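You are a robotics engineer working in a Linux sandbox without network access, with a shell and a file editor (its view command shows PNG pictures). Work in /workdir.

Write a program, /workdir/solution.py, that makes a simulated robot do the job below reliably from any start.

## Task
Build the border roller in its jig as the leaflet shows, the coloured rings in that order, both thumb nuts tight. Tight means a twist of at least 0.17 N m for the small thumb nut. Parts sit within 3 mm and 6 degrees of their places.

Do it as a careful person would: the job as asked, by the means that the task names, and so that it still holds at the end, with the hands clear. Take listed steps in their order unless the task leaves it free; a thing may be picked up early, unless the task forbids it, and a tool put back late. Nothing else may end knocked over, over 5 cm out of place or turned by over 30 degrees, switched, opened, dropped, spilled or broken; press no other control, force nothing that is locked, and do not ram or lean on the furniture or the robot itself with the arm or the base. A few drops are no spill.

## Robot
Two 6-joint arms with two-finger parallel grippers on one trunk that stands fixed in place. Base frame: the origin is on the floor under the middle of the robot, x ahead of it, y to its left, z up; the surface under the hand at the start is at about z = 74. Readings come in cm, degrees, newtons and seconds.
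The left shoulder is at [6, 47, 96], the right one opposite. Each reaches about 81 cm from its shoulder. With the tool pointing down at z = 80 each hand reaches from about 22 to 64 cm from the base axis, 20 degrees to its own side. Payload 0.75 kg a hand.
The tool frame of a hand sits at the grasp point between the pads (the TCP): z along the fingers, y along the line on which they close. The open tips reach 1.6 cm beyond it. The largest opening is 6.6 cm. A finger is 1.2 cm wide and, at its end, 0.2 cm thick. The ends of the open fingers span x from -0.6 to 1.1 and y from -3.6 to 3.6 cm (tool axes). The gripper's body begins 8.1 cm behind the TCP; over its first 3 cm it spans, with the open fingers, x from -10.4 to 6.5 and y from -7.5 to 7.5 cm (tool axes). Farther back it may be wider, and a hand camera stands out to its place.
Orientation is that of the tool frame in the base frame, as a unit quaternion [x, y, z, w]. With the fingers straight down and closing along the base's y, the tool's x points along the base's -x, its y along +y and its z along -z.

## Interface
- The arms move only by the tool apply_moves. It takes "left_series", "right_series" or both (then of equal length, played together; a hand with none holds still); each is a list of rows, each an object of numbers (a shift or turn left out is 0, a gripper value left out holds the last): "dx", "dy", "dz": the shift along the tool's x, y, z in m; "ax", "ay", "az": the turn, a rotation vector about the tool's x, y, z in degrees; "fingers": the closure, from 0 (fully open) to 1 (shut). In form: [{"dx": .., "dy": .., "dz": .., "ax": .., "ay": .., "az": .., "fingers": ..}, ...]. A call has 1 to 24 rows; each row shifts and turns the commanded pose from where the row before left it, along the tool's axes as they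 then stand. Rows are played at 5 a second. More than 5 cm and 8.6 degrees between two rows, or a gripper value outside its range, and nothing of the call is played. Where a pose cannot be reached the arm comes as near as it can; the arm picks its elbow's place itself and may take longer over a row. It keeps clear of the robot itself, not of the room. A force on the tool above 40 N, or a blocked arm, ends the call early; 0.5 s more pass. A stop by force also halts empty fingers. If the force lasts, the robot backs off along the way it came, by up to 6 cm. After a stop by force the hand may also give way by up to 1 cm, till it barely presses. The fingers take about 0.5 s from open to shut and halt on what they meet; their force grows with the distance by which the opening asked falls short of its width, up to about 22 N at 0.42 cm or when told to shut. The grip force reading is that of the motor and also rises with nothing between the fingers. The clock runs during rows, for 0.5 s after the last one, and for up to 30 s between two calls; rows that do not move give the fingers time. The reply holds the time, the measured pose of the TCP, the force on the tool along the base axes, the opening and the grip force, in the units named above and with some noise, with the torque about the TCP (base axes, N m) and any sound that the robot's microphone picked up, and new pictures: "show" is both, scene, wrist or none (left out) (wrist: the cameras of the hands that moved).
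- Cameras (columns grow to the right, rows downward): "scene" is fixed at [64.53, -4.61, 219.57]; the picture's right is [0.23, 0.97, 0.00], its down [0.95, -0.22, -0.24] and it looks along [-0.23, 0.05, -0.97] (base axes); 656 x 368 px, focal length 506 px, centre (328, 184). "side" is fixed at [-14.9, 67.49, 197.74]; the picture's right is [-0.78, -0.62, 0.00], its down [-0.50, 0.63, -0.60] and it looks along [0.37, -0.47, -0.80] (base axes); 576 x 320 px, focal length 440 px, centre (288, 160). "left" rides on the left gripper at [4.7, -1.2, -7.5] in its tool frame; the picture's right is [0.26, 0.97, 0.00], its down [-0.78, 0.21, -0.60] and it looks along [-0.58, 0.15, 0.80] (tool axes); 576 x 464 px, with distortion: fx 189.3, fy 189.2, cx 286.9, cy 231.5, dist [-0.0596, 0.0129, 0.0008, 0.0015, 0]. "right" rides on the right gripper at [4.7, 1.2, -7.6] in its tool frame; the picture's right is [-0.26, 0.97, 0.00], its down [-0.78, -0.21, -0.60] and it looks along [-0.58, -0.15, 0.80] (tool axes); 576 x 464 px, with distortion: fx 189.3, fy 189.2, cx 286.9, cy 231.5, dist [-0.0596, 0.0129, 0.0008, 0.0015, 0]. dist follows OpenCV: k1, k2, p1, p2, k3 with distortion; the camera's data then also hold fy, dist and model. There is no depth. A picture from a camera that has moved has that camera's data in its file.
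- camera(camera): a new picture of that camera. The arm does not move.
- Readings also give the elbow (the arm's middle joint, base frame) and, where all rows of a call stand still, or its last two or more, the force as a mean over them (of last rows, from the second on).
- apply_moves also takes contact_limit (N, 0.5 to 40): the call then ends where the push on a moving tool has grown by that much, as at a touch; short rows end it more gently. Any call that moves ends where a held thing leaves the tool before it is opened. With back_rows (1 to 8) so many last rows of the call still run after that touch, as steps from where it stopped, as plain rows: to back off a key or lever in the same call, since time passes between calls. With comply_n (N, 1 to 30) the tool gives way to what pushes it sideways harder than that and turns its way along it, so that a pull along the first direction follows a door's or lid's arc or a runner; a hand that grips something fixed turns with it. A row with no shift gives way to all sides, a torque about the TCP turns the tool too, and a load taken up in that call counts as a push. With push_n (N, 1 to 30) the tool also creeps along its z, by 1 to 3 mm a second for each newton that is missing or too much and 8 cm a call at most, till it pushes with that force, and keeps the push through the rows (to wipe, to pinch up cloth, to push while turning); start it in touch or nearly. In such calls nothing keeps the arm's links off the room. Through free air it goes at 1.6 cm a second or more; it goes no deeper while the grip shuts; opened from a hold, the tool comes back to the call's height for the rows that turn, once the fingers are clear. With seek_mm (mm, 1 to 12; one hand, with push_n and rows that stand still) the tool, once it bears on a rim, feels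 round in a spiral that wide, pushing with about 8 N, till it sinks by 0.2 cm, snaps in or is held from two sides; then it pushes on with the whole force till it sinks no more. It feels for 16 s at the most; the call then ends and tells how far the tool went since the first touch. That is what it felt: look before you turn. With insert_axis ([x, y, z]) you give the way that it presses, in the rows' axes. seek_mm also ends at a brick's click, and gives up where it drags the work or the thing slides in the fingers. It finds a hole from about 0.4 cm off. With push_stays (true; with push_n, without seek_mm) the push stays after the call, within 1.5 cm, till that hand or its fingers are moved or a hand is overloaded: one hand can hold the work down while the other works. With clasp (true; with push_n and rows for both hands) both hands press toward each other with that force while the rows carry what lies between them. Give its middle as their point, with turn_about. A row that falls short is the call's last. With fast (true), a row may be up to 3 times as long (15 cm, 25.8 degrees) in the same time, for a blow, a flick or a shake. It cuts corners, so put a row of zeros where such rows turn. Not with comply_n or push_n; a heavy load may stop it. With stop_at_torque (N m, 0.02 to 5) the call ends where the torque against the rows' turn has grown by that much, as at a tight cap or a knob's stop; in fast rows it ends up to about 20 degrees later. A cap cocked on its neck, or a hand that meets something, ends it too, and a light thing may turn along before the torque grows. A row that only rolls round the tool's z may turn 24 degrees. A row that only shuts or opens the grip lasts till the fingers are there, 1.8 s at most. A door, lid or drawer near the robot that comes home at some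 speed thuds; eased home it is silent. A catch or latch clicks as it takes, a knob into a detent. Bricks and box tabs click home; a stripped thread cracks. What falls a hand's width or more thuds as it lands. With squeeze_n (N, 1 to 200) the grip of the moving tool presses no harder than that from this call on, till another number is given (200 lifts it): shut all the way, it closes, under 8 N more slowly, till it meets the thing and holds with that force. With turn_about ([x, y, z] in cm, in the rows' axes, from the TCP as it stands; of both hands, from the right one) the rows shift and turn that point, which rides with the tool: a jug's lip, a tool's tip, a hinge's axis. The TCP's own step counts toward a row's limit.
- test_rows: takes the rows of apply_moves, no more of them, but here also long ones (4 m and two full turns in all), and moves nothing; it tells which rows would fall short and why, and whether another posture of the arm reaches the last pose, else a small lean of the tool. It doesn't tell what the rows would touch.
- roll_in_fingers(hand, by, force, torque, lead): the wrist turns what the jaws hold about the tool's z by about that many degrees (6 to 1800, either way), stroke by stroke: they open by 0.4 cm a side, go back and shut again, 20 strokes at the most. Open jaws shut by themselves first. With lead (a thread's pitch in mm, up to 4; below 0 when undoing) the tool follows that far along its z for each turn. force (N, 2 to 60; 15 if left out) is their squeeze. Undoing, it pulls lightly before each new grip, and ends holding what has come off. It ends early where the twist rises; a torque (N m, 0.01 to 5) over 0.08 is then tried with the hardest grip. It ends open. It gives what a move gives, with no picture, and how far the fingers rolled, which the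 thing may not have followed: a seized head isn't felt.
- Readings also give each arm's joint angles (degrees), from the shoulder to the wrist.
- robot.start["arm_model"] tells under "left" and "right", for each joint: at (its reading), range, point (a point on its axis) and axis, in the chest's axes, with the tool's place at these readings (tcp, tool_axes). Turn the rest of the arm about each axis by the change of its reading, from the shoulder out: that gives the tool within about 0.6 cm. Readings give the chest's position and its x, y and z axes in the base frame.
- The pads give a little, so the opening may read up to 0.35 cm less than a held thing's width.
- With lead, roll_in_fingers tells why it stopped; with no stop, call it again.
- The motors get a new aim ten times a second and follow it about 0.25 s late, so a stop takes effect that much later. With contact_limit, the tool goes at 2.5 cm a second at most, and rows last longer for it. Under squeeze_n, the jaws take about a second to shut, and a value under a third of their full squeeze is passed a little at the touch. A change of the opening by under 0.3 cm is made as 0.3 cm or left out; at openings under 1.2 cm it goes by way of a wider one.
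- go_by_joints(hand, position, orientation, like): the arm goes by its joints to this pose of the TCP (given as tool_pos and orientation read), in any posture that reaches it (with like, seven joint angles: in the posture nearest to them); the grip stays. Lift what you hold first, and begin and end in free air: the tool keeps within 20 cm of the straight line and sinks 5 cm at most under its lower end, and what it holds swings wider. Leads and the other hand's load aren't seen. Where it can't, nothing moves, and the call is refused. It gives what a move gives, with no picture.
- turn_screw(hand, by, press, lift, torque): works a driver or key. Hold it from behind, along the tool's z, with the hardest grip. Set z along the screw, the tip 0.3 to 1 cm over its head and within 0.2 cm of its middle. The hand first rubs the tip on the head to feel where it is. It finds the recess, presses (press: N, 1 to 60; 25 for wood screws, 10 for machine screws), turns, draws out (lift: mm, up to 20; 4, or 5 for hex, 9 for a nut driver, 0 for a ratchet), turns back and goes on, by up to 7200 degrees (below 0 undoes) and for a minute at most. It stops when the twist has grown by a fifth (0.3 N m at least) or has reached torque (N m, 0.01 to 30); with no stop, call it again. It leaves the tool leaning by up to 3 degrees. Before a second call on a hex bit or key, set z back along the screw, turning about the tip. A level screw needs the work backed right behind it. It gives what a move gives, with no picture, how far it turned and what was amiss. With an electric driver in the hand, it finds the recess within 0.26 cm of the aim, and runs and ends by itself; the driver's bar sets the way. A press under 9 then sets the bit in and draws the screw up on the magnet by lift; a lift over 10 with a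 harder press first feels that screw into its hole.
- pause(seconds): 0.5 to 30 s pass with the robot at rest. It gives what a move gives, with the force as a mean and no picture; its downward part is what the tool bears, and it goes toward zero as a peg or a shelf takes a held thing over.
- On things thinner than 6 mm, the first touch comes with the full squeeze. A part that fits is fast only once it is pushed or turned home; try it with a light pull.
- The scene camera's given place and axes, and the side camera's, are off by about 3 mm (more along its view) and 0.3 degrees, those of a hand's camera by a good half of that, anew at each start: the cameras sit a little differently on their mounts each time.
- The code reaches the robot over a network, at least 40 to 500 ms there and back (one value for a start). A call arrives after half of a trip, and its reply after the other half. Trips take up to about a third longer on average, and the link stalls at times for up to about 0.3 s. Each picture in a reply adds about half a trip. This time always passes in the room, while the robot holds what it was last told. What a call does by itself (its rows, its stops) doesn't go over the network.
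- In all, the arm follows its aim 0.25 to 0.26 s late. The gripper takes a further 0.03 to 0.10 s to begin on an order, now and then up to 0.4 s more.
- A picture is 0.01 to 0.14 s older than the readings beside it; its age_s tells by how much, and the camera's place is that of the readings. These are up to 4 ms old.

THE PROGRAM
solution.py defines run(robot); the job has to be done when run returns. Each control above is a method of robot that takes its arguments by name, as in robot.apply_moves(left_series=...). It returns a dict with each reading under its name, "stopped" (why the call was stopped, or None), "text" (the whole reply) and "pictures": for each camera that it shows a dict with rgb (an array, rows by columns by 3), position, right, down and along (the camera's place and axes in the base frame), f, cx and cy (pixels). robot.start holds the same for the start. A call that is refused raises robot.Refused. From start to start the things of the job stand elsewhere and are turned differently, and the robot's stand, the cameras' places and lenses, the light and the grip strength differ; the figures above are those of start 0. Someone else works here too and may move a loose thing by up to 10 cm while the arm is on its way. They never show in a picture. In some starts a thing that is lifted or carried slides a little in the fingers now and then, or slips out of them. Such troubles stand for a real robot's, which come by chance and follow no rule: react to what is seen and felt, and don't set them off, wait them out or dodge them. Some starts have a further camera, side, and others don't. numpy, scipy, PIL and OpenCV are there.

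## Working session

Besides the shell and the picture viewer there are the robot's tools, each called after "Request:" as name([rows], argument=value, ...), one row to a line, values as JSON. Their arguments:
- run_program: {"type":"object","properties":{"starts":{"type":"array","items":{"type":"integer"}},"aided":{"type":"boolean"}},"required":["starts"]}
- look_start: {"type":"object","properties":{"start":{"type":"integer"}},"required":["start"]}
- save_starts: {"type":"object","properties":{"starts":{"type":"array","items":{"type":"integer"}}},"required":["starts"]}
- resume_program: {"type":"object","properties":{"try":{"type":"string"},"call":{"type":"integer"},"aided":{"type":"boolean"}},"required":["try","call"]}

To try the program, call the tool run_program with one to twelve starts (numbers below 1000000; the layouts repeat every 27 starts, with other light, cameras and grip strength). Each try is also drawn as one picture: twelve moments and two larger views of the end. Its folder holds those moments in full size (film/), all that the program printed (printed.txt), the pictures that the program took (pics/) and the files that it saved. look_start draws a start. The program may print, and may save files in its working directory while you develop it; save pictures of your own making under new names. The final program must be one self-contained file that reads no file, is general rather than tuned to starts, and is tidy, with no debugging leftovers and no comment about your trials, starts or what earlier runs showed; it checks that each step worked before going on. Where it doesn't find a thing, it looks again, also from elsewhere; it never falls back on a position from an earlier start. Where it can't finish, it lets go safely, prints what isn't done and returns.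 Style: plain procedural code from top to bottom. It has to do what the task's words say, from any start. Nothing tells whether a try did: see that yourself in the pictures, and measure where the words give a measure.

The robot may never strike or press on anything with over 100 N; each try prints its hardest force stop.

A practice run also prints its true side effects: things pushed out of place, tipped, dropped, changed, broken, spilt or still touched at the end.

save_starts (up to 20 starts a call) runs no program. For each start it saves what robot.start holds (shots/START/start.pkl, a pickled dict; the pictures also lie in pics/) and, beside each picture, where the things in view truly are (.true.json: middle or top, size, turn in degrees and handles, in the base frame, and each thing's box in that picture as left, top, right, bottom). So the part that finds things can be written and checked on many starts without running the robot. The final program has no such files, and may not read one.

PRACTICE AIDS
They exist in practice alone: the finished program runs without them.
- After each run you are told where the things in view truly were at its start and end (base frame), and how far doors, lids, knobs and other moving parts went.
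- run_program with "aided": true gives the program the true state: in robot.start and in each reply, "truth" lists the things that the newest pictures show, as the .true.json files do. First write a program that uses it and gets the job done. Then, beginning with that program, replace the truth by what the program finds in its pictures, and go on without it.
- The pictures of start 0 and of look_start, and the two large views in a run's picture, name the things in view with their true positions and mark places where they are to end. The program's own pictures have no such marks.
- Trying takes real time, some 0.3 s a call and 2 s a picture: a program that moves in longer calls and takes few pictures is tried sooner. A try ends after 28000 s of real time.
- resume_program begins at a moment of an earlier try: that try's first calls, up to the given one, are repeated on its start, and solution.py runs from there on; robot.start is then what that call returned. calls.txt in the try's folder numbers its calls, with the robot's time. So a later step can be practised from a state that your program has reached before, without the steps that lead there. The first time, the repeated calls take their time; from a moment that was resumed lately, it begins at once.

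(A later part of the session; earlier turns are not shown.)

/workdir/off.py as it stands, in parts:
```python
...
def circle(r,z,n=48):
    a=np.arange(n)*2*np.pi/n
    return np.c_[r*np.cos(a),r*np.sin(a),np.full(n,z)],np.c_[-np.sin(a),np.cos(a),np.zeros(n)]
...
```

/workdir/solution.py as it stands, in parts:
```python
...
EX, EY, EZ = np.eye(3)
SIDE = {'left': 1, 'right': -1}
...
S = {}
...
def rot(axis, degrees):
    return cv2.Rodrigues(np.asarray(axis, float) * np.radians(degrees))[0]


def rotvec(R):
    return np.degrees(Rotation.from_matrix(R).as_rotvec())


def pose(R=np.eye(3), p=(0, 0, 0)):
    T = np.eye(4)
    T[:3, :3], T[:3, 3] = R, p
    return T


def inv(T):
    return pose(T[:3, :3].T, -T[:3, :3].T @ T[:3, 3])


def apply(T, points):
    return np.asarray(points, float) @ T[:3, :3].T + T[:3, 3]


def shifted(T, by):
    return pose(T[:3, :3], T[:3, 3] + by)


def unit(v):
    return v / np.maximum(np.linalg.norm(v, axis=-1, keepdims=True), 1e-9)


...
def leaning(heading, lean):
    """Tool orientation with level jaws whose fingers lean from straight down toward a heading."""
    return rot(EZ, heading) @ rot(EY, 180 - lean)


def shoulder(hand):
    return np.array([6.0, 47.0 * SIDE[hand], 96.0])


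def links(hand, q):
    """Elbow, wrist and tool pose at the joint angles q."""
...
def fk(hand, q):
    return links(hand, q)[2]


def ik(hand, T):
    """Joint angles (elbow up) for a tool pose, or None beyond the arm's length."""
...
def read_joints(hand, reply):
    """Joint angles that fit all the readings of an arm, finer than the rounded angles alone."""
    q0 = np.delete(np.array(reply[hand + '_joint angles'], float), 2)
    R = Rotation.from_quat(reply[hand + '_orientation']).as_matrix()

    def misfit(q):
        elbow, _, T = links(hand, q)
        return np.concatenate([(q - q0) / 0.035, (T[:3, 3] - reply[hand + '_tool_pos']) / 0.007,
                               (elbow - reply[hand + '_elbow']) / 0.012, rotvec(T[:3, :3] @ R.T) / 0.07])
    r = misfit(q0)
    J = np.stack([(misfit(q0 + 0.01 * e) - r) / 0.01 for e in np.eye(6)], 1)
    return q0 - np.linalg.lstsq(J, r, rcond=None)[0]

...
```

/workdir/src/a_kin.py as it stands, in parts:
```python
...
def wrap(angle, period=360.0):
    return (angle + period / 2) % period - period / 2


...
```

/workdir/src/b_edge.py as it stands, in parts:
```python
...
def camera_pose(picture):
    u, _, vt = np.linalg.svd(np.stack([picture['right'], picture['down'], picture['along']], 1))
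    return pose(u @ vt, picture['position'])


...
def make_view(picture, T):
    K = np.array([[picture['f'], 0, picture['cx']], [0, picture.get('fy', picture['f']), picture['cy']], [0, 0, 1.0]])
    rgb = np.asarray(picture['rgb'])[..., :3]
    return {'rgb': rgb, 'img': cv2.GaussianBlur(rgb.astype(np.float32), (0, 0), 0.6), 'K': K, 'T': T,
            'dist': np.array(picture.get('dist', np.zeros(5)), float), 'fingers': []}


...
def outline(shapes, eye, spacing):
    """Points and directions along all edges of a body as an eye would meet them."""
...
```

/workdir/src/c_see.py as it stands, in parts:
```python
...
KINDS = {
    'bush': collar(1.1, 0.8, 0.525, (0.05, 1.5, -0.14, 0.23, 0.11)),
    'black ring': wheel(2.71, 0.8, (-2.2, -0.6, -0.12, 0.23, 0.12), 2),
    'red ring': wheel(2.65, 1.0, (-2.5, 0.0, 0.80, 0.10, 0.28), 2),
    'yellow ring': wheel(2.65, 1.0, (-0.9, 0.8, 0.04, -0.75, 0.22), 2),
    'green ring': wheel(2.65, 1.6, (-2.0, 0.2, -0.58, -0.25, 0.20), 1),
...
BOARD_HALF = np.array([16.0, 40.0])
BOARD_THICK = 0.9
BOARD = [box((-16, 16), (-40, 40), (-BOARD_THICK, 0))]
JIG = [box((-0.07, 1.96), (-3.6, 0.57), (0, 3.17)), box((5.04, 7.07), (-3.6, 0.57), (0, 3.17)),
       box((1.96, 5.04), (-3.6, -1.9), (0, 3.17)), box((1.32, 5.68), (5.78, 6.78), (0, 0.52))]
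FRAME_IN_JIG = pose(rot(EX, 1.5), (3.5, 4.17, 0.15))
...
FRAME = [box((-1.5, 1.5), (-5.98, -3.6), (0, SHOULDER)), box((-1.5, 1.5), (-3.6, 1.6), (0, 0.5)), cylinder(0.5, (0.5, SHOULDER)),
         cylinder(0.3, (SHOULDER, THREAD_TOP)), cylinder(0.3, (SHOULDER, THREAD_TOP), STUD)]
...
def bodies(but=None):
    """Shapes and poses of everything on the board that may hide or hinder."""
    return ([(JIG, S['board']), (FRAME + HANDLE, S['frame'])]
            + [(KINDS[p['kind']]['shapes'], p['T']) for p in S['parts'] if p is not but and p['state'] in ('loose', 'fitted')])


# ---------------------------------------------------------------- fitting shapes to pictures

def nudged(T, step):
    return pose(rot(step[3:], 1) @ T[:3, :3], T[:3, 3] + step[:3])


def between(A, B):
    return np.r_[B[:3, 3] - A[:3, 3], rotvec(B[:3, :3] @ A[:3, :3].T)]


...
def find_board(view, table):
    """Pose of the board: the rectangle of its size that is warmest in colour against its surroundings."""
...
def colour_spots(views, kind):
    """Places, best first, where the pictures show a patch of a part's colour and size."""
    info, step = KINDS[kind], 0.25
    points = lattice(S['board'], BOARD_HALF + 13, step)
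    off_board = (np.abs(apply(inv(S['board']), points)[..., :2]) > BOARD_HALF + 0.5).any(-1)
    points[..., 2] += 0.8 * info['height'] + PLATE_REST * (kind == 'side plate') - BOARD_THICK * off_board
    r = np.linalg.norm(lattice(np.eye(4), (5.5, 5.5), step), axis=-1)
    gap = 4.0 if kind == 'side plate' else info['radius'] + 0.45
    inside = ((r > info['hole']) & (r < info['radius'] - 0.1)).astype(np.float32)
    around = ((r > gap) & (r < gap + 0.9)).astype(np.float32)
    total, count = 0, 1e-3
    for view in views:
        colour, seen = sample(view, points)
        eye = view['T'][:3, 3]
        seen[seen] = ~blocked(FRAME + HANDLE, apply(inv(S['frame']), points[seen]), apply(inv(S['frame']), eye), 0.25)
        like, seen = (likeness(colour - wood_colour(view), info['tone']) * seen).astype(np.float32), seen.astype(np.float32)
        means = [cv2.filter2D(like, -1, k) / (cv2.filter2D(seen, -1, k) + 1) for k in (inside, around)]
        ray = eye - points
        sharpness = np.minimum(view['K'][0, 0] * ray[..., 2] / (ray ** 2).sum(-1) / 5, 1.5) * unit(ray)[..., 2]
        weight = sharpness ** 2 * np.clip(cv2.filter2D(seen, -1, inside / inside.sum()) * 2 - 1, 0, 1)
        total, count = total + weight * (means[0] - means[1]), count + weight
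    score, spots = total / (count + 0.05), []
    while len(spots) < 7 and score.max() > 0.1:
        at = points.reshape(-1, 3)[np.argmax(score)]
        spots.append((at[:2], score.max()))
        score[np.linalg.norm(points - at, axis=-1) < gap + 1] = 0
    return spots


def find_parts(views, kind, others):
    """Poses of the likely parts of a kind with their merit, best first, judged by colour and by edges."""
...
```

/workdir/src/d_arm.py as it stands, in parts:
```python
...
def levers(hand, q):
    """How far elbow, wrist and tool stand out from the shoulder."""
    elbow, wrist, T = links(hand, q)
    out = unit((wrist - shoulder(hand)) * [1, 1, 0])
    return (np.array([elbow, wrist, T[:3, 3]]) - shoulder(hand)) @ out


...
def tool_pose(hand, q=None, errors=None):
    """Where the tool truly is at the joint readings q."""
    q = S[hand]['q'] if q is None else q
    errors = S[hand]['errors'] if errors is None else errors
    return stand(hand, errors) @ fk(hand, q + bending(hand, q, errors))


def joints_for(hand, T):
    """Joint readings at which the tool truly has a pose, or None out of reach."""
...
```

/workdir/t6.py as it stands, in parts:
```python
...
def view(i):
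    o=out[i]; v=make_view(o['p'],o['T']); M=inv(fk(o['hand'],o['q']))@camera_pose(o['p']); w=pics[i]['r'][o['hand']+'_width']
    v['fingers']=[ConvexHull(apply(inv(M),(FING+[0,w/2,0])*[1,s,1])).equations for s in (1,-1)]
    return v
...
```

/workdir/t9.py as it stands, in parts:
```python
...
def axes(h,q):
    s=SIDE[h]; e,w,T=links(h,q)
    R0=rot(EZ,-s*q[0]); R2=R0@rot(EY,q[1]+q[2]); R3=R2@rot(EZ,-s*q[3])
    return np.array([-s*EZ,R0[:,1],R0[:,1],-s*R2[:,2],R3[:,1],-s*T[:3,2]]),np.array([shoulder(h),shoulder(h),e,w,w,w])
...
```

View /workdir/v/a.png

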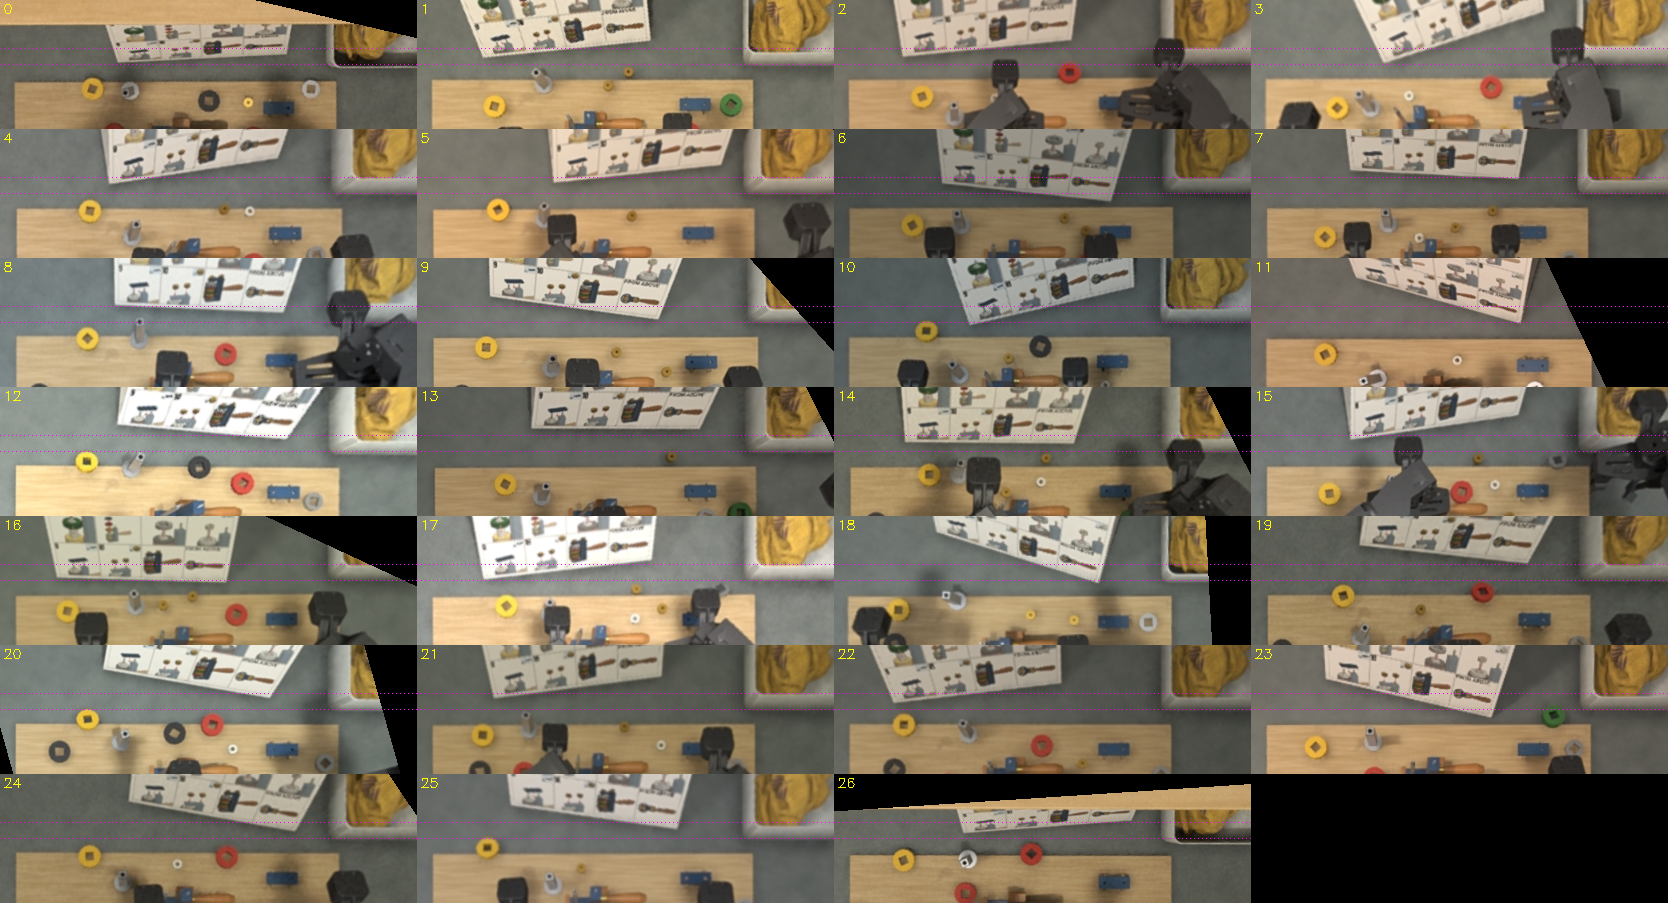

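```bash
cd /workdir; cat > src/e_move.py <<'EOF'

# ---------------------------------------------------------------- moving

FULL_OPENING = 6.59


class Trouble(Exception):
    """A step did not go as planned."""


def lag(hand, q, way):
    """How far the joints come to rest off their aims, by sag and friction, after moving each way."""
    load = levers(hand, q) @ [1.05, 1.16, 0.34] / 30
    sag = np.array([0, 0.5 + 0.22 * load, 0.4, 0, 0.12, 0])
    play = np.array([0.06, 0.27 * load, 0.33, 0.15, 0.18, 0.15])
    return sag - way * play + S[hand]['learnt'][0] + way * S[hand]['learnt'][1]


def note(reply):
    for hand in SIDE:
        if hand + '_joint angles' in reply:
            S[hand].update(q=read_joints(hand, reply), width=reply[hand + '_width'])
    return reply


def send(hand, aims, openings=(), show=False, **options):
    """Plays joint aims, one to a row, with the openings of the fingers that go with the first rows."""
    arm, rows = S[hand], []
    for k, aim in enumerate(aims):
        start = arm['aim']
        step = inv(fk(hand, start)) @ fk(hand, aim)
        parts = int(max(np.linalg.norm(step[:3, 3]) / 4.5, np.linalg.norm(rotvec(step[:3, :3])) / 8)) + 1
        for part in range(1, parts + 1):
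            last, arm['aim'] = arm['aim'], start + (aim - start) * part / parts
            step = inv(fk(hand, last)) @ fk(hand, arm['aim'])
            rows.append(dict(zip(('dx', 'dy', 'dz', 'ax', 'ay', 'az'), np.r_[step[:3, 3] / 100, rotvec(step[:3, :3])].round(8).tolist())))
        if k < len(openings) and openings[k] is not None:
            rows[-1]['fingers'] = float(np.clip(1 - openings[k] / FULL_OPENING, 0, 1))
    while rows:
        batch, rows = rows[:24], rows[24:]
        pictures = {'show': 'wrist'} if show and not rows else {}
        reply = note(S['robot'].apply_moves(**{hand + '_series': batch}, **pictures, **options))
        if reply['stopped']:
            arm.update(aim=arm['q'] - lag(hand, arm['q'], 0), way=np.zeros(6), unsure=True)
            if not options:
                raise Trouble('the %s arm was stopped: %s' % (hand, reply['stopped']))
            break
    return reply


def aims_for(hand, path):
    """Aims that take the joints through the readings of a path, with their sag and friction allowed for."""
    arm = S[hand]
    aim, at, way, aims = arm['aim'], arm['q'], arm['way'], []
    for k, q in enumerate(path):
        ahead = path[min(k + 2, len(path) - 1)]
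        going = np.where(np.abs(ahead - at) > [0.04, 0.05, 0.05, 0.15, 0.15, 0.15], np.sign(ahead - at), 0)
        turned = np.where(going != 0, going, way)
        if k == 0 and np.any(turned[:3] != way[:3]):
            aims.append(np.where(turned != way, aim + 0.8 * (at - lag(hand, at, turned) - aim), aim))
        aim, at, way = np.where(going != 0, q - lag(hand, q, turned), aim), np.where(going != 0, q, at), turned
        aims.append(aim)
    arm['way'] = way
    return aims


def follow(hand, path, opening=None, show=False):
    """Takes the joints along a path and learns from where they came to rest."""
    arm = S[hand]
    before, aims = arm['q'], aims_for(hand, path)
    reply = send(hand, aims + aims[-1:] * (2 if show else 0), [opening], show)
    if not arm['touching']:
        miss = np.clip(arm['q'] - arm['aim'] - lag(hand, arm['q'], arm['way']), -1, 1) * (np.abs(arm['q'] - before) > 0.25)
        arm['learnt'] += np.array([0.2 * miss, 0.12 * miss * arm['way']])
    return hand_view(hand, reply) if show else None


def eased(count):
    """Shares of a way, row by row, that start and end gently."""
    t = np.arange(1, count + 1) / count
    return 0.35 * t + 0.65 * t * t * (3 - 2 * t)


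def line(hand, A, B, pace):
    """Joint readings along the straight line between two tool poses, or None where it leaves the reach."""
    step = between(A, B)
    count = int(max(np.linalg.norm(step[:3]) / pace, np.linalg.norm(step[3:]) / 5)) + 1
    path = [joints_for(hand, nudged(A, step * share)) for share in eased(count)]
    return None if any(q is None for q in path) else path


def arc(hand, a, b):
    """Joint readings along the even swing of all joints from a to b."""
    length = np.linalg.norm(fk(hand, a)[:3, 3] - fk(hand, b)[:3, 3])
    return [a + (b - a) * share for share in eased(int(max(length / 2.8, np.abs(b - a).max() / 6)) + 1)]


def glide(hand, T, pace=1.2, opening=None, show=False):
    path = line(hand, tool_pose(hand), T, pace)
    if path is None:
        raise Trouble('a pose is beyond the reach of the %s arm' % hand)
    return follow(hand, path, opening, show)


def trim(hand, shift, share=1.0):
    """Shifts the tool by a little with the three big joints, whose steps are the finest."""
    q, p = S[hand]['q'], tool_pose(hand)[:3, 3]
    J = np.stack([(tool_pose(hand, q + 0.01 * e)[:3, 3] - p) / 0.01 for e in np.eye(6)[:3]], 1)
    return q + share * np.r_[np.linalg.solve(J.T @ J + 0.003 * np.eye(3), J.T @ shift), 0, 0, 0]


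def settle(hand, T, within, tries=4):
    """Corrects the tool's pose by the readings till it is within a distance of T."""
    for _ in range(tries):
        miss = between(tool_pose(hand), T)
        if np.linalg.norm(miss[3:]) > 1.2:
            glide(hand, T)
        elif np.linalg.norm(miss[:3]) > within:
            follow(hand, [trim(hand, miss[:3], 0.8)])
        else:
            break


def look(hand):
    return hand_view(hand, send(hand, [S[hand]['aim']], show=True))


def set_fingers(hand, opening):
    send(hand, [S[hand]['aim']] * 2, [opening])
    return S[hand]['width']


def take_aim(hand):
    """Makes the arm's commanded pose known again, in free air."""
    arm = S[hand]
    aim = arm['q'] - lag(hand, arm['q'], 0)
    T = fk(hand, aim)
    note(S['robot'].go_by_joints(hand=hand, position=T[:3, 3].tolist(), orientation=Rotation.from_matrix(T[:3, :3]).as_quat().tolist(),
                                 like=np.insert(aim, 2, 0).tolist()))
    arm.update(aim=aim, way=np.zeros(6), unsure=False)


# ---------------------------------------------------------------- keeping clear

def corners(x, y, z):
    return np.array([(a, b, c) for a in x for b in y for c in z], float)


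def hand_pieces(opening):
    """The fingers, camera and body of a hand as convex hulls in the tool's axes."""
    finger = np.array([(x, y, z) for x, z, thick in [(-0.1, 1.6, 0.3), (0.8, 1.6, 0.3), (3.1, -5.5, 2.3), (3.1, -8, 2.3), (-1, -8, 2.3), (-1, -5.5, 2.3)]
                       for y in (0, thick)]) + [0, opening / 2, 0]
    return [ConvexHull(p) for p in (finger, finger * [1, -1, 1], corners((3, 6.8), (-3.3, 3.3), (-9, -6.6)),
                                    corners((-10.4, 6.5), (-7.5, 7.5), (-20, -8.1)))]


def load_piece(part, grip):
    """The hull of a held part in the tool's axes."""
    return ConvexHull(apply(grip, outline(KINDS[part['kind']]['shapes'], np.zeros(3), 1.5)[0]))


def obstacles(but=None):
    """Points on everything that stands on the board, and on the leaflet and the tub behind it."""
    wall = [(20.5 + 0.27 * z * (y > -36), y, z) for y in np.arange(-60, 45, 2.0) for z in np.arange(2, 30 if y > -36 else 13, 2.0)]
    return np.concatenate([apply(T, outline(shapes, np.array([-30.0, 0, 0]), 0.6)[0]) for shapes, T in bodies(but)] + [apply(S['board'], wall)])


def clearance(pieces, T, points):
    """About how far the pieces of a hand at the pose T keep from some points."""
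    local = apply(inv(T), points[np.linalg.norm(points - T[:3, 3], axis=1) < 22])
    if not len(local):
        return 9.0
    return min((local @ p.equations[:, :3].T + p.equations[:, 3]).max(1).min() for p in pieces)


def height_over_board(pieces, T):
    """How far the lowest corner of some pieces keeps above the board or the table."""
    points = apply(inv(S['board']) @ T, np.concatenate([p.points for p in pieces]))
    return (points[:, 2] + BOARD_THICK * (np.abs(points[:, :2]) > BOARD_HALF + 0.1).any(1)).min()


def travel(hand, T, opening=None, show=False):
    """Goes to a pose in free air by the lowest way that keeps clear of everything."""
    arm = S[hand]
    pieces = hand_pieces(max(arm['width'], opening or 0)) + ([load_piece(arm['part'], arm['grip'])] if arm['part'] else [])
    points, here = obstacles(), tool_pose(hand)

    def room(pose_):
        return min(clearance(pieces, pose_, points), height_over_board(pieces, pose_) + 0.5)
    best = (-9, None)
    for level in S['board'][2, 3] + np.array([0, 8, 11, 14, 18, 21, 24, 27]):
        for back in (0, 5):
            tops = [shifted(P, max(level - P[2, 3], 0) * EZ + back * (level > P[2, 3]) * unit((shoulder(hand) - P[:3, 3]) * [1, 1, 0])) for P in (here, T)]
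            up, down = line(hand, here, tops[0], 2.2), line(hand, tops[1], T, 2.0)
            over = joints_for(hand, tops[1])
            if up is None or down is None or over is None:
                continue
            across = arc(hand, up[-1], over)
            ends = [min(room(P), 2.0) for P in (here, T)]
            spare = min([room(tool_pose(hand, q)) - 2.0 for q in across[1:-1]]
                        + [room(tool_pose(hand, q)) - end + 0.3 for path, end in zip((up, down), ends) for q in path])
            if spare > best[0]:
                best = (spare, up[:-1] * (len(up) > 1) + up[-1:] * (len(up) > 1) + across + down * (len(down) > 1))
            break
        if best[0] >= 0:
            break
    if best[0] < -1.2:
        raise Trouble('no clear way for the %s arm' % hand)
    return follow(hand, best[1], opening, show)
EOF
cat > src/f_survey.py <<'EOF'

# ---------------------------------------------------------------- the first look round

def park(hand):
    """Takes a hand to its own side, where it hides nothing and is not in the other's way."""
    T = pose(leaning(-15 * SIDE[hand], 10), (33, 52 * SIDE[hand], 101))
    if 'frame' in S:
        travel(hand, T)
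    else:
        follow(hand, arc(hand, S[hand]['q'], joints_for(hand, T)))


def scene_view():
    picture = S['robot'].camera(camera='scene')['pictures']['scene']
    return make_view(picture, camera_pose(picture))


def lookout(hand, x, y, heading, lean):
    """A pose high over a place of the board, leaning as much more as the reach needs."""
    side = SIDE[hand]
    for more in range(0, 45, 5):
        T = S['board'] @ pose(leaning(heading * side, lean + more), (x, y * side, 21.5))
        q = joints_for(hand, T)
        if q is not None and q[2] > 40:
            return T
    return None


def look_round(hand, places):
    poses = [lookout(hand, *place) for place in places]
    return [travel(hand, T, FULL_OPENING, show=True) for T in poses if T is not None]


def learn_arm(hand):
    """Pictures of the board from several postures, with the arm's errors fitted to the board's outline in them."""
    views = look_round(hand, [(-12, 30, -15, 0), (-1, 28, -40, 25), (-2, 21, -80, 10), (-13, 14, -10, 0), (-4, 10, -15, 25), (-9, 3, -65, 15), (0, 6, -50, 30)])
    for _ in range(2):
        if calibrate(hand, views, [], (30, 20, 10, 5, 3))[1] > 0.7:
            park(hand)
            return views
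        views += look_round(hand, [(-8, 34, 10, 10), (-14, 22, -45, 5), (-6, 16, -100, 15)])
        S[hand]['errors'] = np.zeros(len(ERROR_SPREAD))
    raise Trouble('the %s hand does not make out the board' % hand)


def list_parts(views):
    """Adds the parts that are not known yet, the surest first, and tells whether all are known now."""
    for kind, info in KINDS.items():
        missing = info['count'] - sum(p['kind'] == kind for p in S['parts'])
        for T, merit in find_parts(views, kind, bodies()) if missing else []:
            free = all(np.linalg.norm(p['T'][:2, 3] - T[:2, 3]) > 2 for p in S['parts'] if p['state'] == 'loose')
            if missing and merit > 0.22 and free:
                S['parts'].append({'kind': kind, 'T': T, 'state': 'loose'})
                missing -= 1
    return len(S['parts']) == sum(info['count'] for info in KINDS.values())


def survey(robot):
    S.clear()
    S.update(robot=robot, parts=[])
    for hand in SIDE:
        S[hand] = {'errors': np.zeros(len(ERROR_SPREAD)), 'learnt': np.zeros((2, 6)), 'part': None, 'touching': False}
    note(robot.start)
    for hand in SIDE:
        take_aim(hand)
        park(hand)
    for _ in range(3):
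        S['board'] = find_board(scene_view(), 74.0)
        if S['board'] is not None:
            break
    else:
        raise Trouble('the board is not to be seen')
    S['frame'] = S['board'] @ FRAME_IN_JIG
    views = {hand: learn_arm(hand) for hand in ('right', 'left')}
    list_parts(views['left'] + views['right'])
    for hand in ('right', 'left'):
        things = [(BOARD, S['board'], [1e-3] * 6), (JIG, S['board'], [1e-3] * 6), (FRAME, S['frame'], [0.1, 0.1, 0.1, 1, 1, 1])]
        things += [(KINDS[p['kind']]['shapes'], p['T'], [0.2, 0.2, 0.03, 0.2, 0.2, 3]) for p in S['parts']]
        poses = calibrate(hand, views[hand], things, (3, 2))[0]
        S['frame'] = poses[2]
        for part, T in zip(S['parts'], poses[3:]):
            part['T'] = T
    return views
EOF
python - <<'EOF'
import re
s=open('/workdir/src/c_see.py').read()
s=s.replace("""    score, spots = total / (count + 0.05), []
""","""    score, spots = total / (count + 0.05), []
    score[(np.abs(apply(inv(S['frame']), points)[..., :2] - (0, -2.2)) < (2.5, 5)).all(-1)] = 0
""")
open('/workdir/src/c_see.py','w').write(s)
EOF
cat > src/z_dev.py <<'EOF'

# ---- dev
import pickle, time
DEV = {'n': 0, 'log': [], 'truth': None, 'views': []}
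class Spy:
    def __init__(self, robot): self.r = robot; self.start = robot.start; self.Refused = robot.Refused
    def __getattr__(self, name):
        f = getattr(self.r, name)
        def call(**kw):
            r = f(**kw); DEV['n'] += 1; DEV['last'] = r
            if r.get('truth'): DEV['truth'] = r['truth']
            DEV['log'].append((DEV['n'], name, kw, {k: v for k, v in r.items() if k != 'pictures'}))
            return r
        return call
def slim(v): return {k: x for k, x in v.items() if k != 'img'}
_hand_view = hand_view
def hand_view(hand, reply):
    v = _hand_view(hand, reply); v['n'] = DEV['n']; DEV['views'].append(v)
    if len(DEV['views']) > 40:
        DEV['views'][-41] = slim(DEV['views'][-41])
    return v
def state(): return pickle.loads(pickle.dumps({k: v for k, v in S.items() if k != 'robot'}))
def checkpoint(tag):
    pickle.dump(state(), open('cp_%d.pkl' % DEV['n'], 'wb')); print('CP', tag, DEV['n'])
def restore(robot, folder, n):
    S.clear(); S.update(pickle.load(open('/workdir/runs/%s/cp_%d.pkl' % (folder, n), 'rb'))); S['robot'] = Spy(robot); DEV['n'] = n
def dump():
    pickle.dump((state(), [slim(v) for v in DEV['views']], DEV['log']), open('log.pkl', 'wb'))
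np.set_printoptions(linewidth=200, suppress=True, precision=2)
EOF
cat > src/x_run.py <<'EOF'
def run(robot):
    try:
        survey(Spy(robot))
        checkpoint('survey')
        print(len(S['parts']), S['left']['learnt'], S['right']['learnt'])
    finally:
        dump()
EOF
cat > build.sh <<'EOF'
#!/bin/sh
cd /workdir; cat src/[a-k]_*.py src/z_dev.py ${1:-src/x_run.py} > solution.py; python -m py_compile solution.py
EOF
chmod +x build.sh; ./build.sh
cat > dev.py <<'EOF'
import pickle,sys,json,glob,time
for _f in sorted(glob.glob('/workdir/src/[a-k]_*.py')): exec(compile(open(_f).read(),_f,'exec'))
from scipy.optimize import least_squares
np.set_printoptions(linewidth=200,suppress=True,precision=2,legacy='1.25')
def save(n,im): cv2.imwrite('/workdir/v/'+n+'.png',im[:,:,::-1])
def grid(ims,cols):
    H=max(i.shape[0] for i in ims);W=max(i.shape[1] for i in ims)
    ims=[cv2.copyMakeBorder(i,0,H-i.shape[0],0,W-i.shape[1],0) for i in ims]
    while len(ims)%cols: ims.append(ims[0]*0)
    return np.vstack([np.hstack(ims[r:r+cols]) for r in range(0,len(ims),cols)])
def zoom(view,uvs,size=400,centre=None,half=None,label='',gamma=0.75):
    if not isinstance(uvs,list): uvs=[uvs]
    if centre is None or half is None: al=np.concatenate(uvs)
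    if centre is None: centre=(al.min(0)+al.max(0))/2
    if half is None: half=max((al.max(0)-al.min(0)).max()/2+10,20)
    sc=size/2/half
    A=np.array([[sc,0,size/2-sc*centre[0]],[0,sc,size/2-sc*centre[1]]])
    im=cv2.warpAffine(view['rgb'],A,(size,size),flags=cv2.INTER_CUBIC)
    im=(255*(im/255.)**gamma).astype(np.uint8)
    for uv,col in zip(uvs,[(0,255,0),(255,0,255),(0,255,255),(255,255,0),(255,128,0)]*4):
        for u,v in uv@A[:,:2].T+A[:,2]:
            if abs(u)<3000 and abs(v)<3000: cv2.circle(im,(int(round(u)),int(round(v))),1,col,-1)
    cv2.putText(im,str(label),(3,13),0,0.45,(255,255,0),1)
    return im
def load(run):
    f=glob.glob('/workdir/runs/%03d_*/log.pkl'%run)[0]
    st,views,log=pickle.load(open(f,'rb')); S.clear(); S.update(st)
    for v in views: v['img']=cv2.GaussianBlur(v['rgb'].astype(np.float32),(0,0),0.6)
    return views,log,int(f.split('start')[1].split('/')[0])
def truth(s): return json.load(open(f'/workdir/shots/{s%27}/pics/000_scene.true.json'))['things']
EOF
python - <<'EOF'
exec(open('/workdir/dev.py').read())
# dry run of the survey motions with an ideal fake robot
class Fake:
    class Refused(Exception): pass
    def __init__(s,k):
        s.start=pickle.load(open(f'/workdir/shots/{k}/start.pkl','rb')); s.C={h:fk(h,read_joints(h,s.start)) for h in SIDE}; s.rows=0
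    def rep(s,show=False):
        r={'stopped':None,'pictures':s.start['pictures']}
        for h in SIDE:
            q=ik(h,s.C[h]); e,w,T=links(h,q)
            r.update({h+'_joint angles':np.insert(q,2,0),h+'_orientation':Rotation.from_matrix(T[:3,:3]).as_quat(),h+'_tool_pos':T[:3,3],h+'_elbow':e,h+'_width':6.59})
        return r
    def go_by_joints(s,hand,position,orientation,like): s.C[hand]=pose(Rotation.from_quat(orientation).as_matrix(),position); return s.rep()
    def camera(s,camera): return s.rep()
    def apply_moves(s,left_series=(),right_series=(),show=None):
        for h,rows in (('left',left_series),('right',right_series)):
            for r in rows: s.C[h]=s.C[h]@pose(rot([r['ax'],r['ay'],r['az']],1),np.array([r['dx'],r['dy'],r['dz']])*100); s.rows+=1
            if rows: print(h[0],len(rows),ik(h,s.C[h]).round(0),end='; ')
        return s.rep()
calibrate=lambda h,v,t,r:([x[1] for x in t],1.0); list_parts=lambda v:True
for k in (3,15): t=time.time(); f=Fake(k); survey(f); print('\n',f.rows,time.time()-t)
EOF
```

```text
l 17 [-14. -22. 121.   5.  71. -30.]; r 10 [-14. -22. 121.   5.  71. -30.]; r 11 [ 26.   3. 104.  -0.  72.  11.]; r 10 [ 18.   9. 100.  12.  47. -28.]; r 11 [ 27.  23.  76.   8.  75. -55.]; r 19 [45. 17. 83. -0. 78. 35.]; r 7 [ 46.  23.  79. -15.  56.  37.]; r 12 [ 49.  31.  64.   5.  70. -17.]; r 7 [ 40.  29.  70.   7.  50. -13.]; r 18 [-14. -21. 121.   5.  71. -30.]; l 12 [ 30.   5. 101.  -0.  73.  15.]; l 10 [ 22.  11.  97.  10.  47. -23.]; l 11 [ 30.  26.  71.   8.  76. -52.]; l 18 [47. 21. 77. -0. 80. 38.]; l 7 [ 48.  27.  73. -16.  59.  39.]; l 11 [ 51.  37.  55.   4.  74. -15.]; l 7 [42. 33. 63.  5. 53. -9.]; l 19 [-14. -21. 121.   5.  71. -30.]; 
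 217 1.8713328838348389
l 18 [-14. -22. 121.   5.  71. -30.]; r 10 [-14. -22. 121.   5.  71. -30.]; r 10 [ 23. -17. 126.  -0.  71.   8.]; r 11 [ 13.  -9. 122.  16.  45. -36.]; r 10 [ 25.   4. 104.   9.  66. -58.]; r 20 [ 49.  -1. 109.  -0.  71.  39.]; r 7 [ 50.   5. 106. -19.  49.  45.]; r 12 [ 53.  11.  95.   4.  59. -13.]; r 7 [ 42.   9. 101.   6.  39. -11.]; r 15 [-14. -21. 121.   5.  71. -30.]; l 14 [ 46.  -2. 110.  -0.  71.  31.]; l 9 [ 36.   2. 110.   2.  43.  -5.]; l 11 [ 42.  18.  84.   7.  70. -40.]; l 18 [61. 21. 79. -0. 80. 51.]; l 6 [ 61.  26.  75. -20.  62.  53.]; l 12 [62. 36. 57.  1. 73. -3.]; l 7 [54. 28. 70. -3. 50.  6.]; l 20 [-14. -21. 121.   5.  71. -30.]; 
 217 1.6671228408813477
```

Request:
run_program(starts=[4,15])

```text
start 4: the program ran to its end; ended at 66 s after 21 calls; force stops 0; side effects: none; picture: runs/010_start4/film.png
truly, at the start (base frame, cm): white bush middle [34.6, 24.1, 75.0], turned 159.0 degrees; square core middle [59.9, 10.7, 79.1], turned 11.0 degrees; black bar ring middle [51.4, 36.8, 75.3], turned -48.0 degrees; red dot ring middle [53.1, -18.9, 75.4], turned -64.0 degrees; yellow diamond ring middle [37.3, 18.0, 75.4], turned -167.0 degrees; green leaf ring middle [36.6, -36.6, 75.7], turned -32.0 degrees; yellow diamond ring middle [66.0, 21.0, 75.4], turned 169.0 degrees; red dot ring middle [50.7, 11.4, 75.4], turned 154.0 degrees; black bar ring middle [38.7, -18.5, 75.3], turned 113.0 degrees; end disc middle [55.3, -34.3, 75.3], turned 9.0 degrees; white bush middle [66.0, -18.0, 75.3], turned 149.0 degrees; blue side plate middle [60.5, -26.5, 76.0], turned -90.0 degrees; small thumb nut middle [45.7, -9.3, 75.6], turned -134.0 degrees; small thumb nut middle [66.4, -11.7, 75.6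], turned -44.0 degrees; blue roller frame middle [54.5, -4.6, 81.4], turned -90.0 degrees; roller work board middle [51.0, -1.0, 76.0], turned -90.0 degrees
truly, at the end (base frame, cm): white bush middle [34.6, 24.1, 75.0], turned 159.0 degrees; square core middle [59.9, 10.7, 79.1], turned 11.0 degrees; black bar ring middle [51.4, 36.8, 75.3], turned -48.0 degrees; red dot ring middle [53.1, -18.9, 75.4], turned -64.0 degrees; yellow diamond ring middle [37.3, 18.0, 75.4], turned -167.0 degrees; green leaf ring middle [36.6, -36.6, 75.7], turned -32.0 degrees; yellow diamond ring middle [66.0, 21.0, 75.4], turned 169.0 degrees; red dot ring middle [50.7, 11.4, 75.4], turned 154.0 degrees; black bar ring middle [38.7, -18.5, 75.3], turned 113.0 degrees; end disc middle [55.3, -34.3, 75.3], turned 9.0 degrees; white bush middle [66.0, -18.0, 75.3], turned 149.0 degrees; blue side plate middle [60.5, -26.5, 76.0], turned -90.0 degrees; small thumb nut middle [45.7, -9.3, 75.6], turned -134.0 degrees; small thumb nut middle [66.4, -11.7, 75.6], turned -44.0 degrees
CP survey 21
14 [[ 0.08  0.   -0.12  0.04  0.1   0.  ]
 [-0.08  0.1   0.06 -0.05 -0.07 -0.04]] [[ 0.06  0.02 -0.16  0.    0.18  0.02]
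 [-0.07  0.12  0.17 -0.08 -0.16 -0.08]]

start 15: the program ran to its end; ended at 61 s after 21 calls; force stops 0; side effects: none; picture: runs/010_start15/film.png
truly, at the start (base frame, cm): white bush middle [27.8, 0.7, 75.3], turned 5.0 degrees; square core middle [50.4, 4.2, 79.1], turned 175.0 degrees; black bar ring middle [37.2, 16.6, 75.3], turned 36.0 degrees; red dot ring middle [50.4, -14.2, 75.4], turned -11.0 degrees; yellow diamond ring middle [28.6, 18.0, 75.4], turned -99.0 degrees; green leaf ring middle [32.2, -39.3, 75.7], turned 112.0 degrees; yellow diamond ring middle [49.9, 18.5, 75.4], turned 7.0 degrees; red dot ring middle [37.9, 4.1, 75.4], turned 84.0 degrees; black bar ring middle [33.3, -21.1, 75.3], turned 86.0 degrees; end disc middle [58.2, -37.9, 75.0], turned -167.0 degrees; white bush middle [52.1, -22.3, 75.3], turned 76.0 degrees; blue side plate middle [50.5, -31.5, 76.0], turned -90.0 degrees; small thumb nut middle [58.9, -18.4, 74.7], turned 7.0 degrees; small thumb nut middle [44.1, -25.8, 75.6], turned -143.0 degrees; blue roller frame middle [44.5, -9.6, 81.4], turned -90.0 degrees; roller work board middle [41.0, -6.0, 76.0], turned -90.0 degrees
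truly, at the end (base frame, cm): white bush middle [27.8, 0.7, 75.3], turned 5.0 degrees; square core middle [50.4, 4.2, 79.1], turned 175.0 degrees; black bar ring middle [37.2, 16.6, 75.3], turned 36.0 degrees; red dot ring middle [50.4, -14.2, 75.4], turned -11.0 degrees; yellow diamond ring middle [28.6, 18.0, 75.4], turned -99.0 degrees; green leaf ring middle [32.2, -39.3, 75.7], turned 112.0 degrees; yellow diamond ring middle [49.9, 18.5, 75.4], turned 7.0 degrees; red dot ring middle [37.9, 4.1, 75.4], turned 84.0 degrees; black bar ring middle [33.3, -21.1, 75.3], turned 86.0 degrees; end disc middle [58.2, -37.9, 75.0], turned -167.0 degrees; white bush middle [52.1, -22.3, 75.3], turned 76.0 degrees; blue side plate middle [50.5, -31.5, 76.0], turned -90.0 degrees; small thumb nut middle [58.9, -18.4, 74.7], turned 7.0 degrees; small thumb nut middle [44.1, -25.8, 75.6], turned -143.0 degrees
CP survey 21
13 [[ 0.07 -0.07  0.07 -0.04 -0.09  0.06]
 [-0.07  0.03 -0.11  0.02 -0.03 -0.01]] [[-0.09 -0.01 -0.12  0.11  0.07 -0.18]
 [-0.04 -0.04 -0.03 -0.02 -0.03  0.  ]]
```

```bash
cd /workdir; python - <<'EOF'
s=open('dev.py').read()
s=s.replace("def load(run):\n    f=glob.glob('/workdir/runs/%03d_*/log.pkl'%run)[0]","def load(run,start='*'):\n    f=glob.glob('/workdir/runs/%03d_start%s/log.pkl'%(run,start))[0]")
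open('dev.py','w').write(s)
EOF
cat > ev.py <<'EOF'
exec(open('dev.py').read())
def compare(s):
    tr=truth(s); b=[t for t in tr if 'board' in t['name']][0]['centre']
    W=pose(p=[b[0],b[1],74.9])@inv(S['board']); o=[]
    for t in tr:
        k=[k for k in KINDS if all(w in t['name'] for w in k.split())]
        if not k: continue
        k=k[0]; hh=t['size'][2]/2 if k!='core' else 4.25
        c=[(np.linalg.norm(apply(W@p['T'],[0,0,hh])-t['centre']),p) for p in S['parts'] if p['kind']==k]
        d,p=min(c,key=lambda x:x[0]) if c else (99,None)
        if d>2: o.append(k+' MISSING'); continue
        T=W@p['T']; tilt=np.degrees(np.arccos(T[2,2].clip(-1,1))); dy=wrap(np.degrees(np.arctan2(T[1,0],T[0,0]))-t['yaw'],90) if KINDS[k]['period'] else 0
        if d>0.15 or abs(tilt-t['tilt'])>2 or abs(dy)>2: o.append('%s d%.2f tilt%.0f/%d yaw%.0f'%(k,d,tilt,t['tilt'],dy))
    return o
if __name__=='__main__':
  for f in sorted(glob.glob('runs/%03d_start*'%int(sys.argv[1]))):
    V,log,s=load(int(sys.argv[1]),f.split('start')[1])
    if len(sys.argv)>2:
        S['parts']=[]; _f=find_parts; M={}
        def fp(views,kind,others):
            r=_f(views,kind,others); M[kind]=[round(m,2) for _,m in r[:KINDS[kind]['count']+1]]; return r
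        find_parts=fp; list_parts(V); find_parts=_f; print(list(M.values()))
    print(s,compare(s))
EOF
python ev.py 10 x; cat runs/010_start4/calls.txt | head -5; ls -la runs/010_start4
```

```text
[[0.61, 0.47, 0.16], [0.62, 0.52, 0.12], [0.68, 0.62], [0.66, 0.57, 0.09], [0.63], [0.36, 0.33], [0.55, 0.11], [0.46, 0.07], [0.56, 0.53, 0.15]]
15 ['core MISSING', 'end disc MISSING']
[[0.49, 0.4, 0.2], [0.48, 0.43, 0.22], [0.62, 0.59], [0.65, 0.58, 0.11], [0.61], [0.57, 0.34], [0.39, 0.15], [0.46, 0.07], [0.55, 0.52, 0.17]]
4 ['bush d0.09 tilt34/44 yaw0', 'nut d0.22 tilt0/0 yaw0']
1 0.9 s go_by_joints
2 4.9 s apply_moves
3 5.9 s go_by_joints
4 9.3 s apply_moves
5 9.6 s camera
total 12388
drwxr-xr-x  4 agent agent     4096 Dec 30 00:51 .
drwxr-xr-x 11 agent agent     4096 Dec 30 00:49 ..
-rw-r--r--  1 agent agent      445 Jan  1  1970 calls.txt
-rw-r--r--  1 agent agent     4256 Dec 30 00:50 cp_21.pkl
drwxr-xr-x  2 agent agent     4096 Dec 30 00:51 film
-rw-r--r--  1 agent agent  1289661 Jan  1  1970 film.png
-rw-r--r--  1 agent agent 11316776 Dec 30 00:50 log.pkl
drwxr-xr-x  2 agent agent     4096 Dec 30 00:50 pics
-rw-r--r--  1 agent agent      174 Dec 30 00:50 printed.txt
-rw-r--r--  1 agent agent    44434 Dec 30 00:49 solution.py
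```

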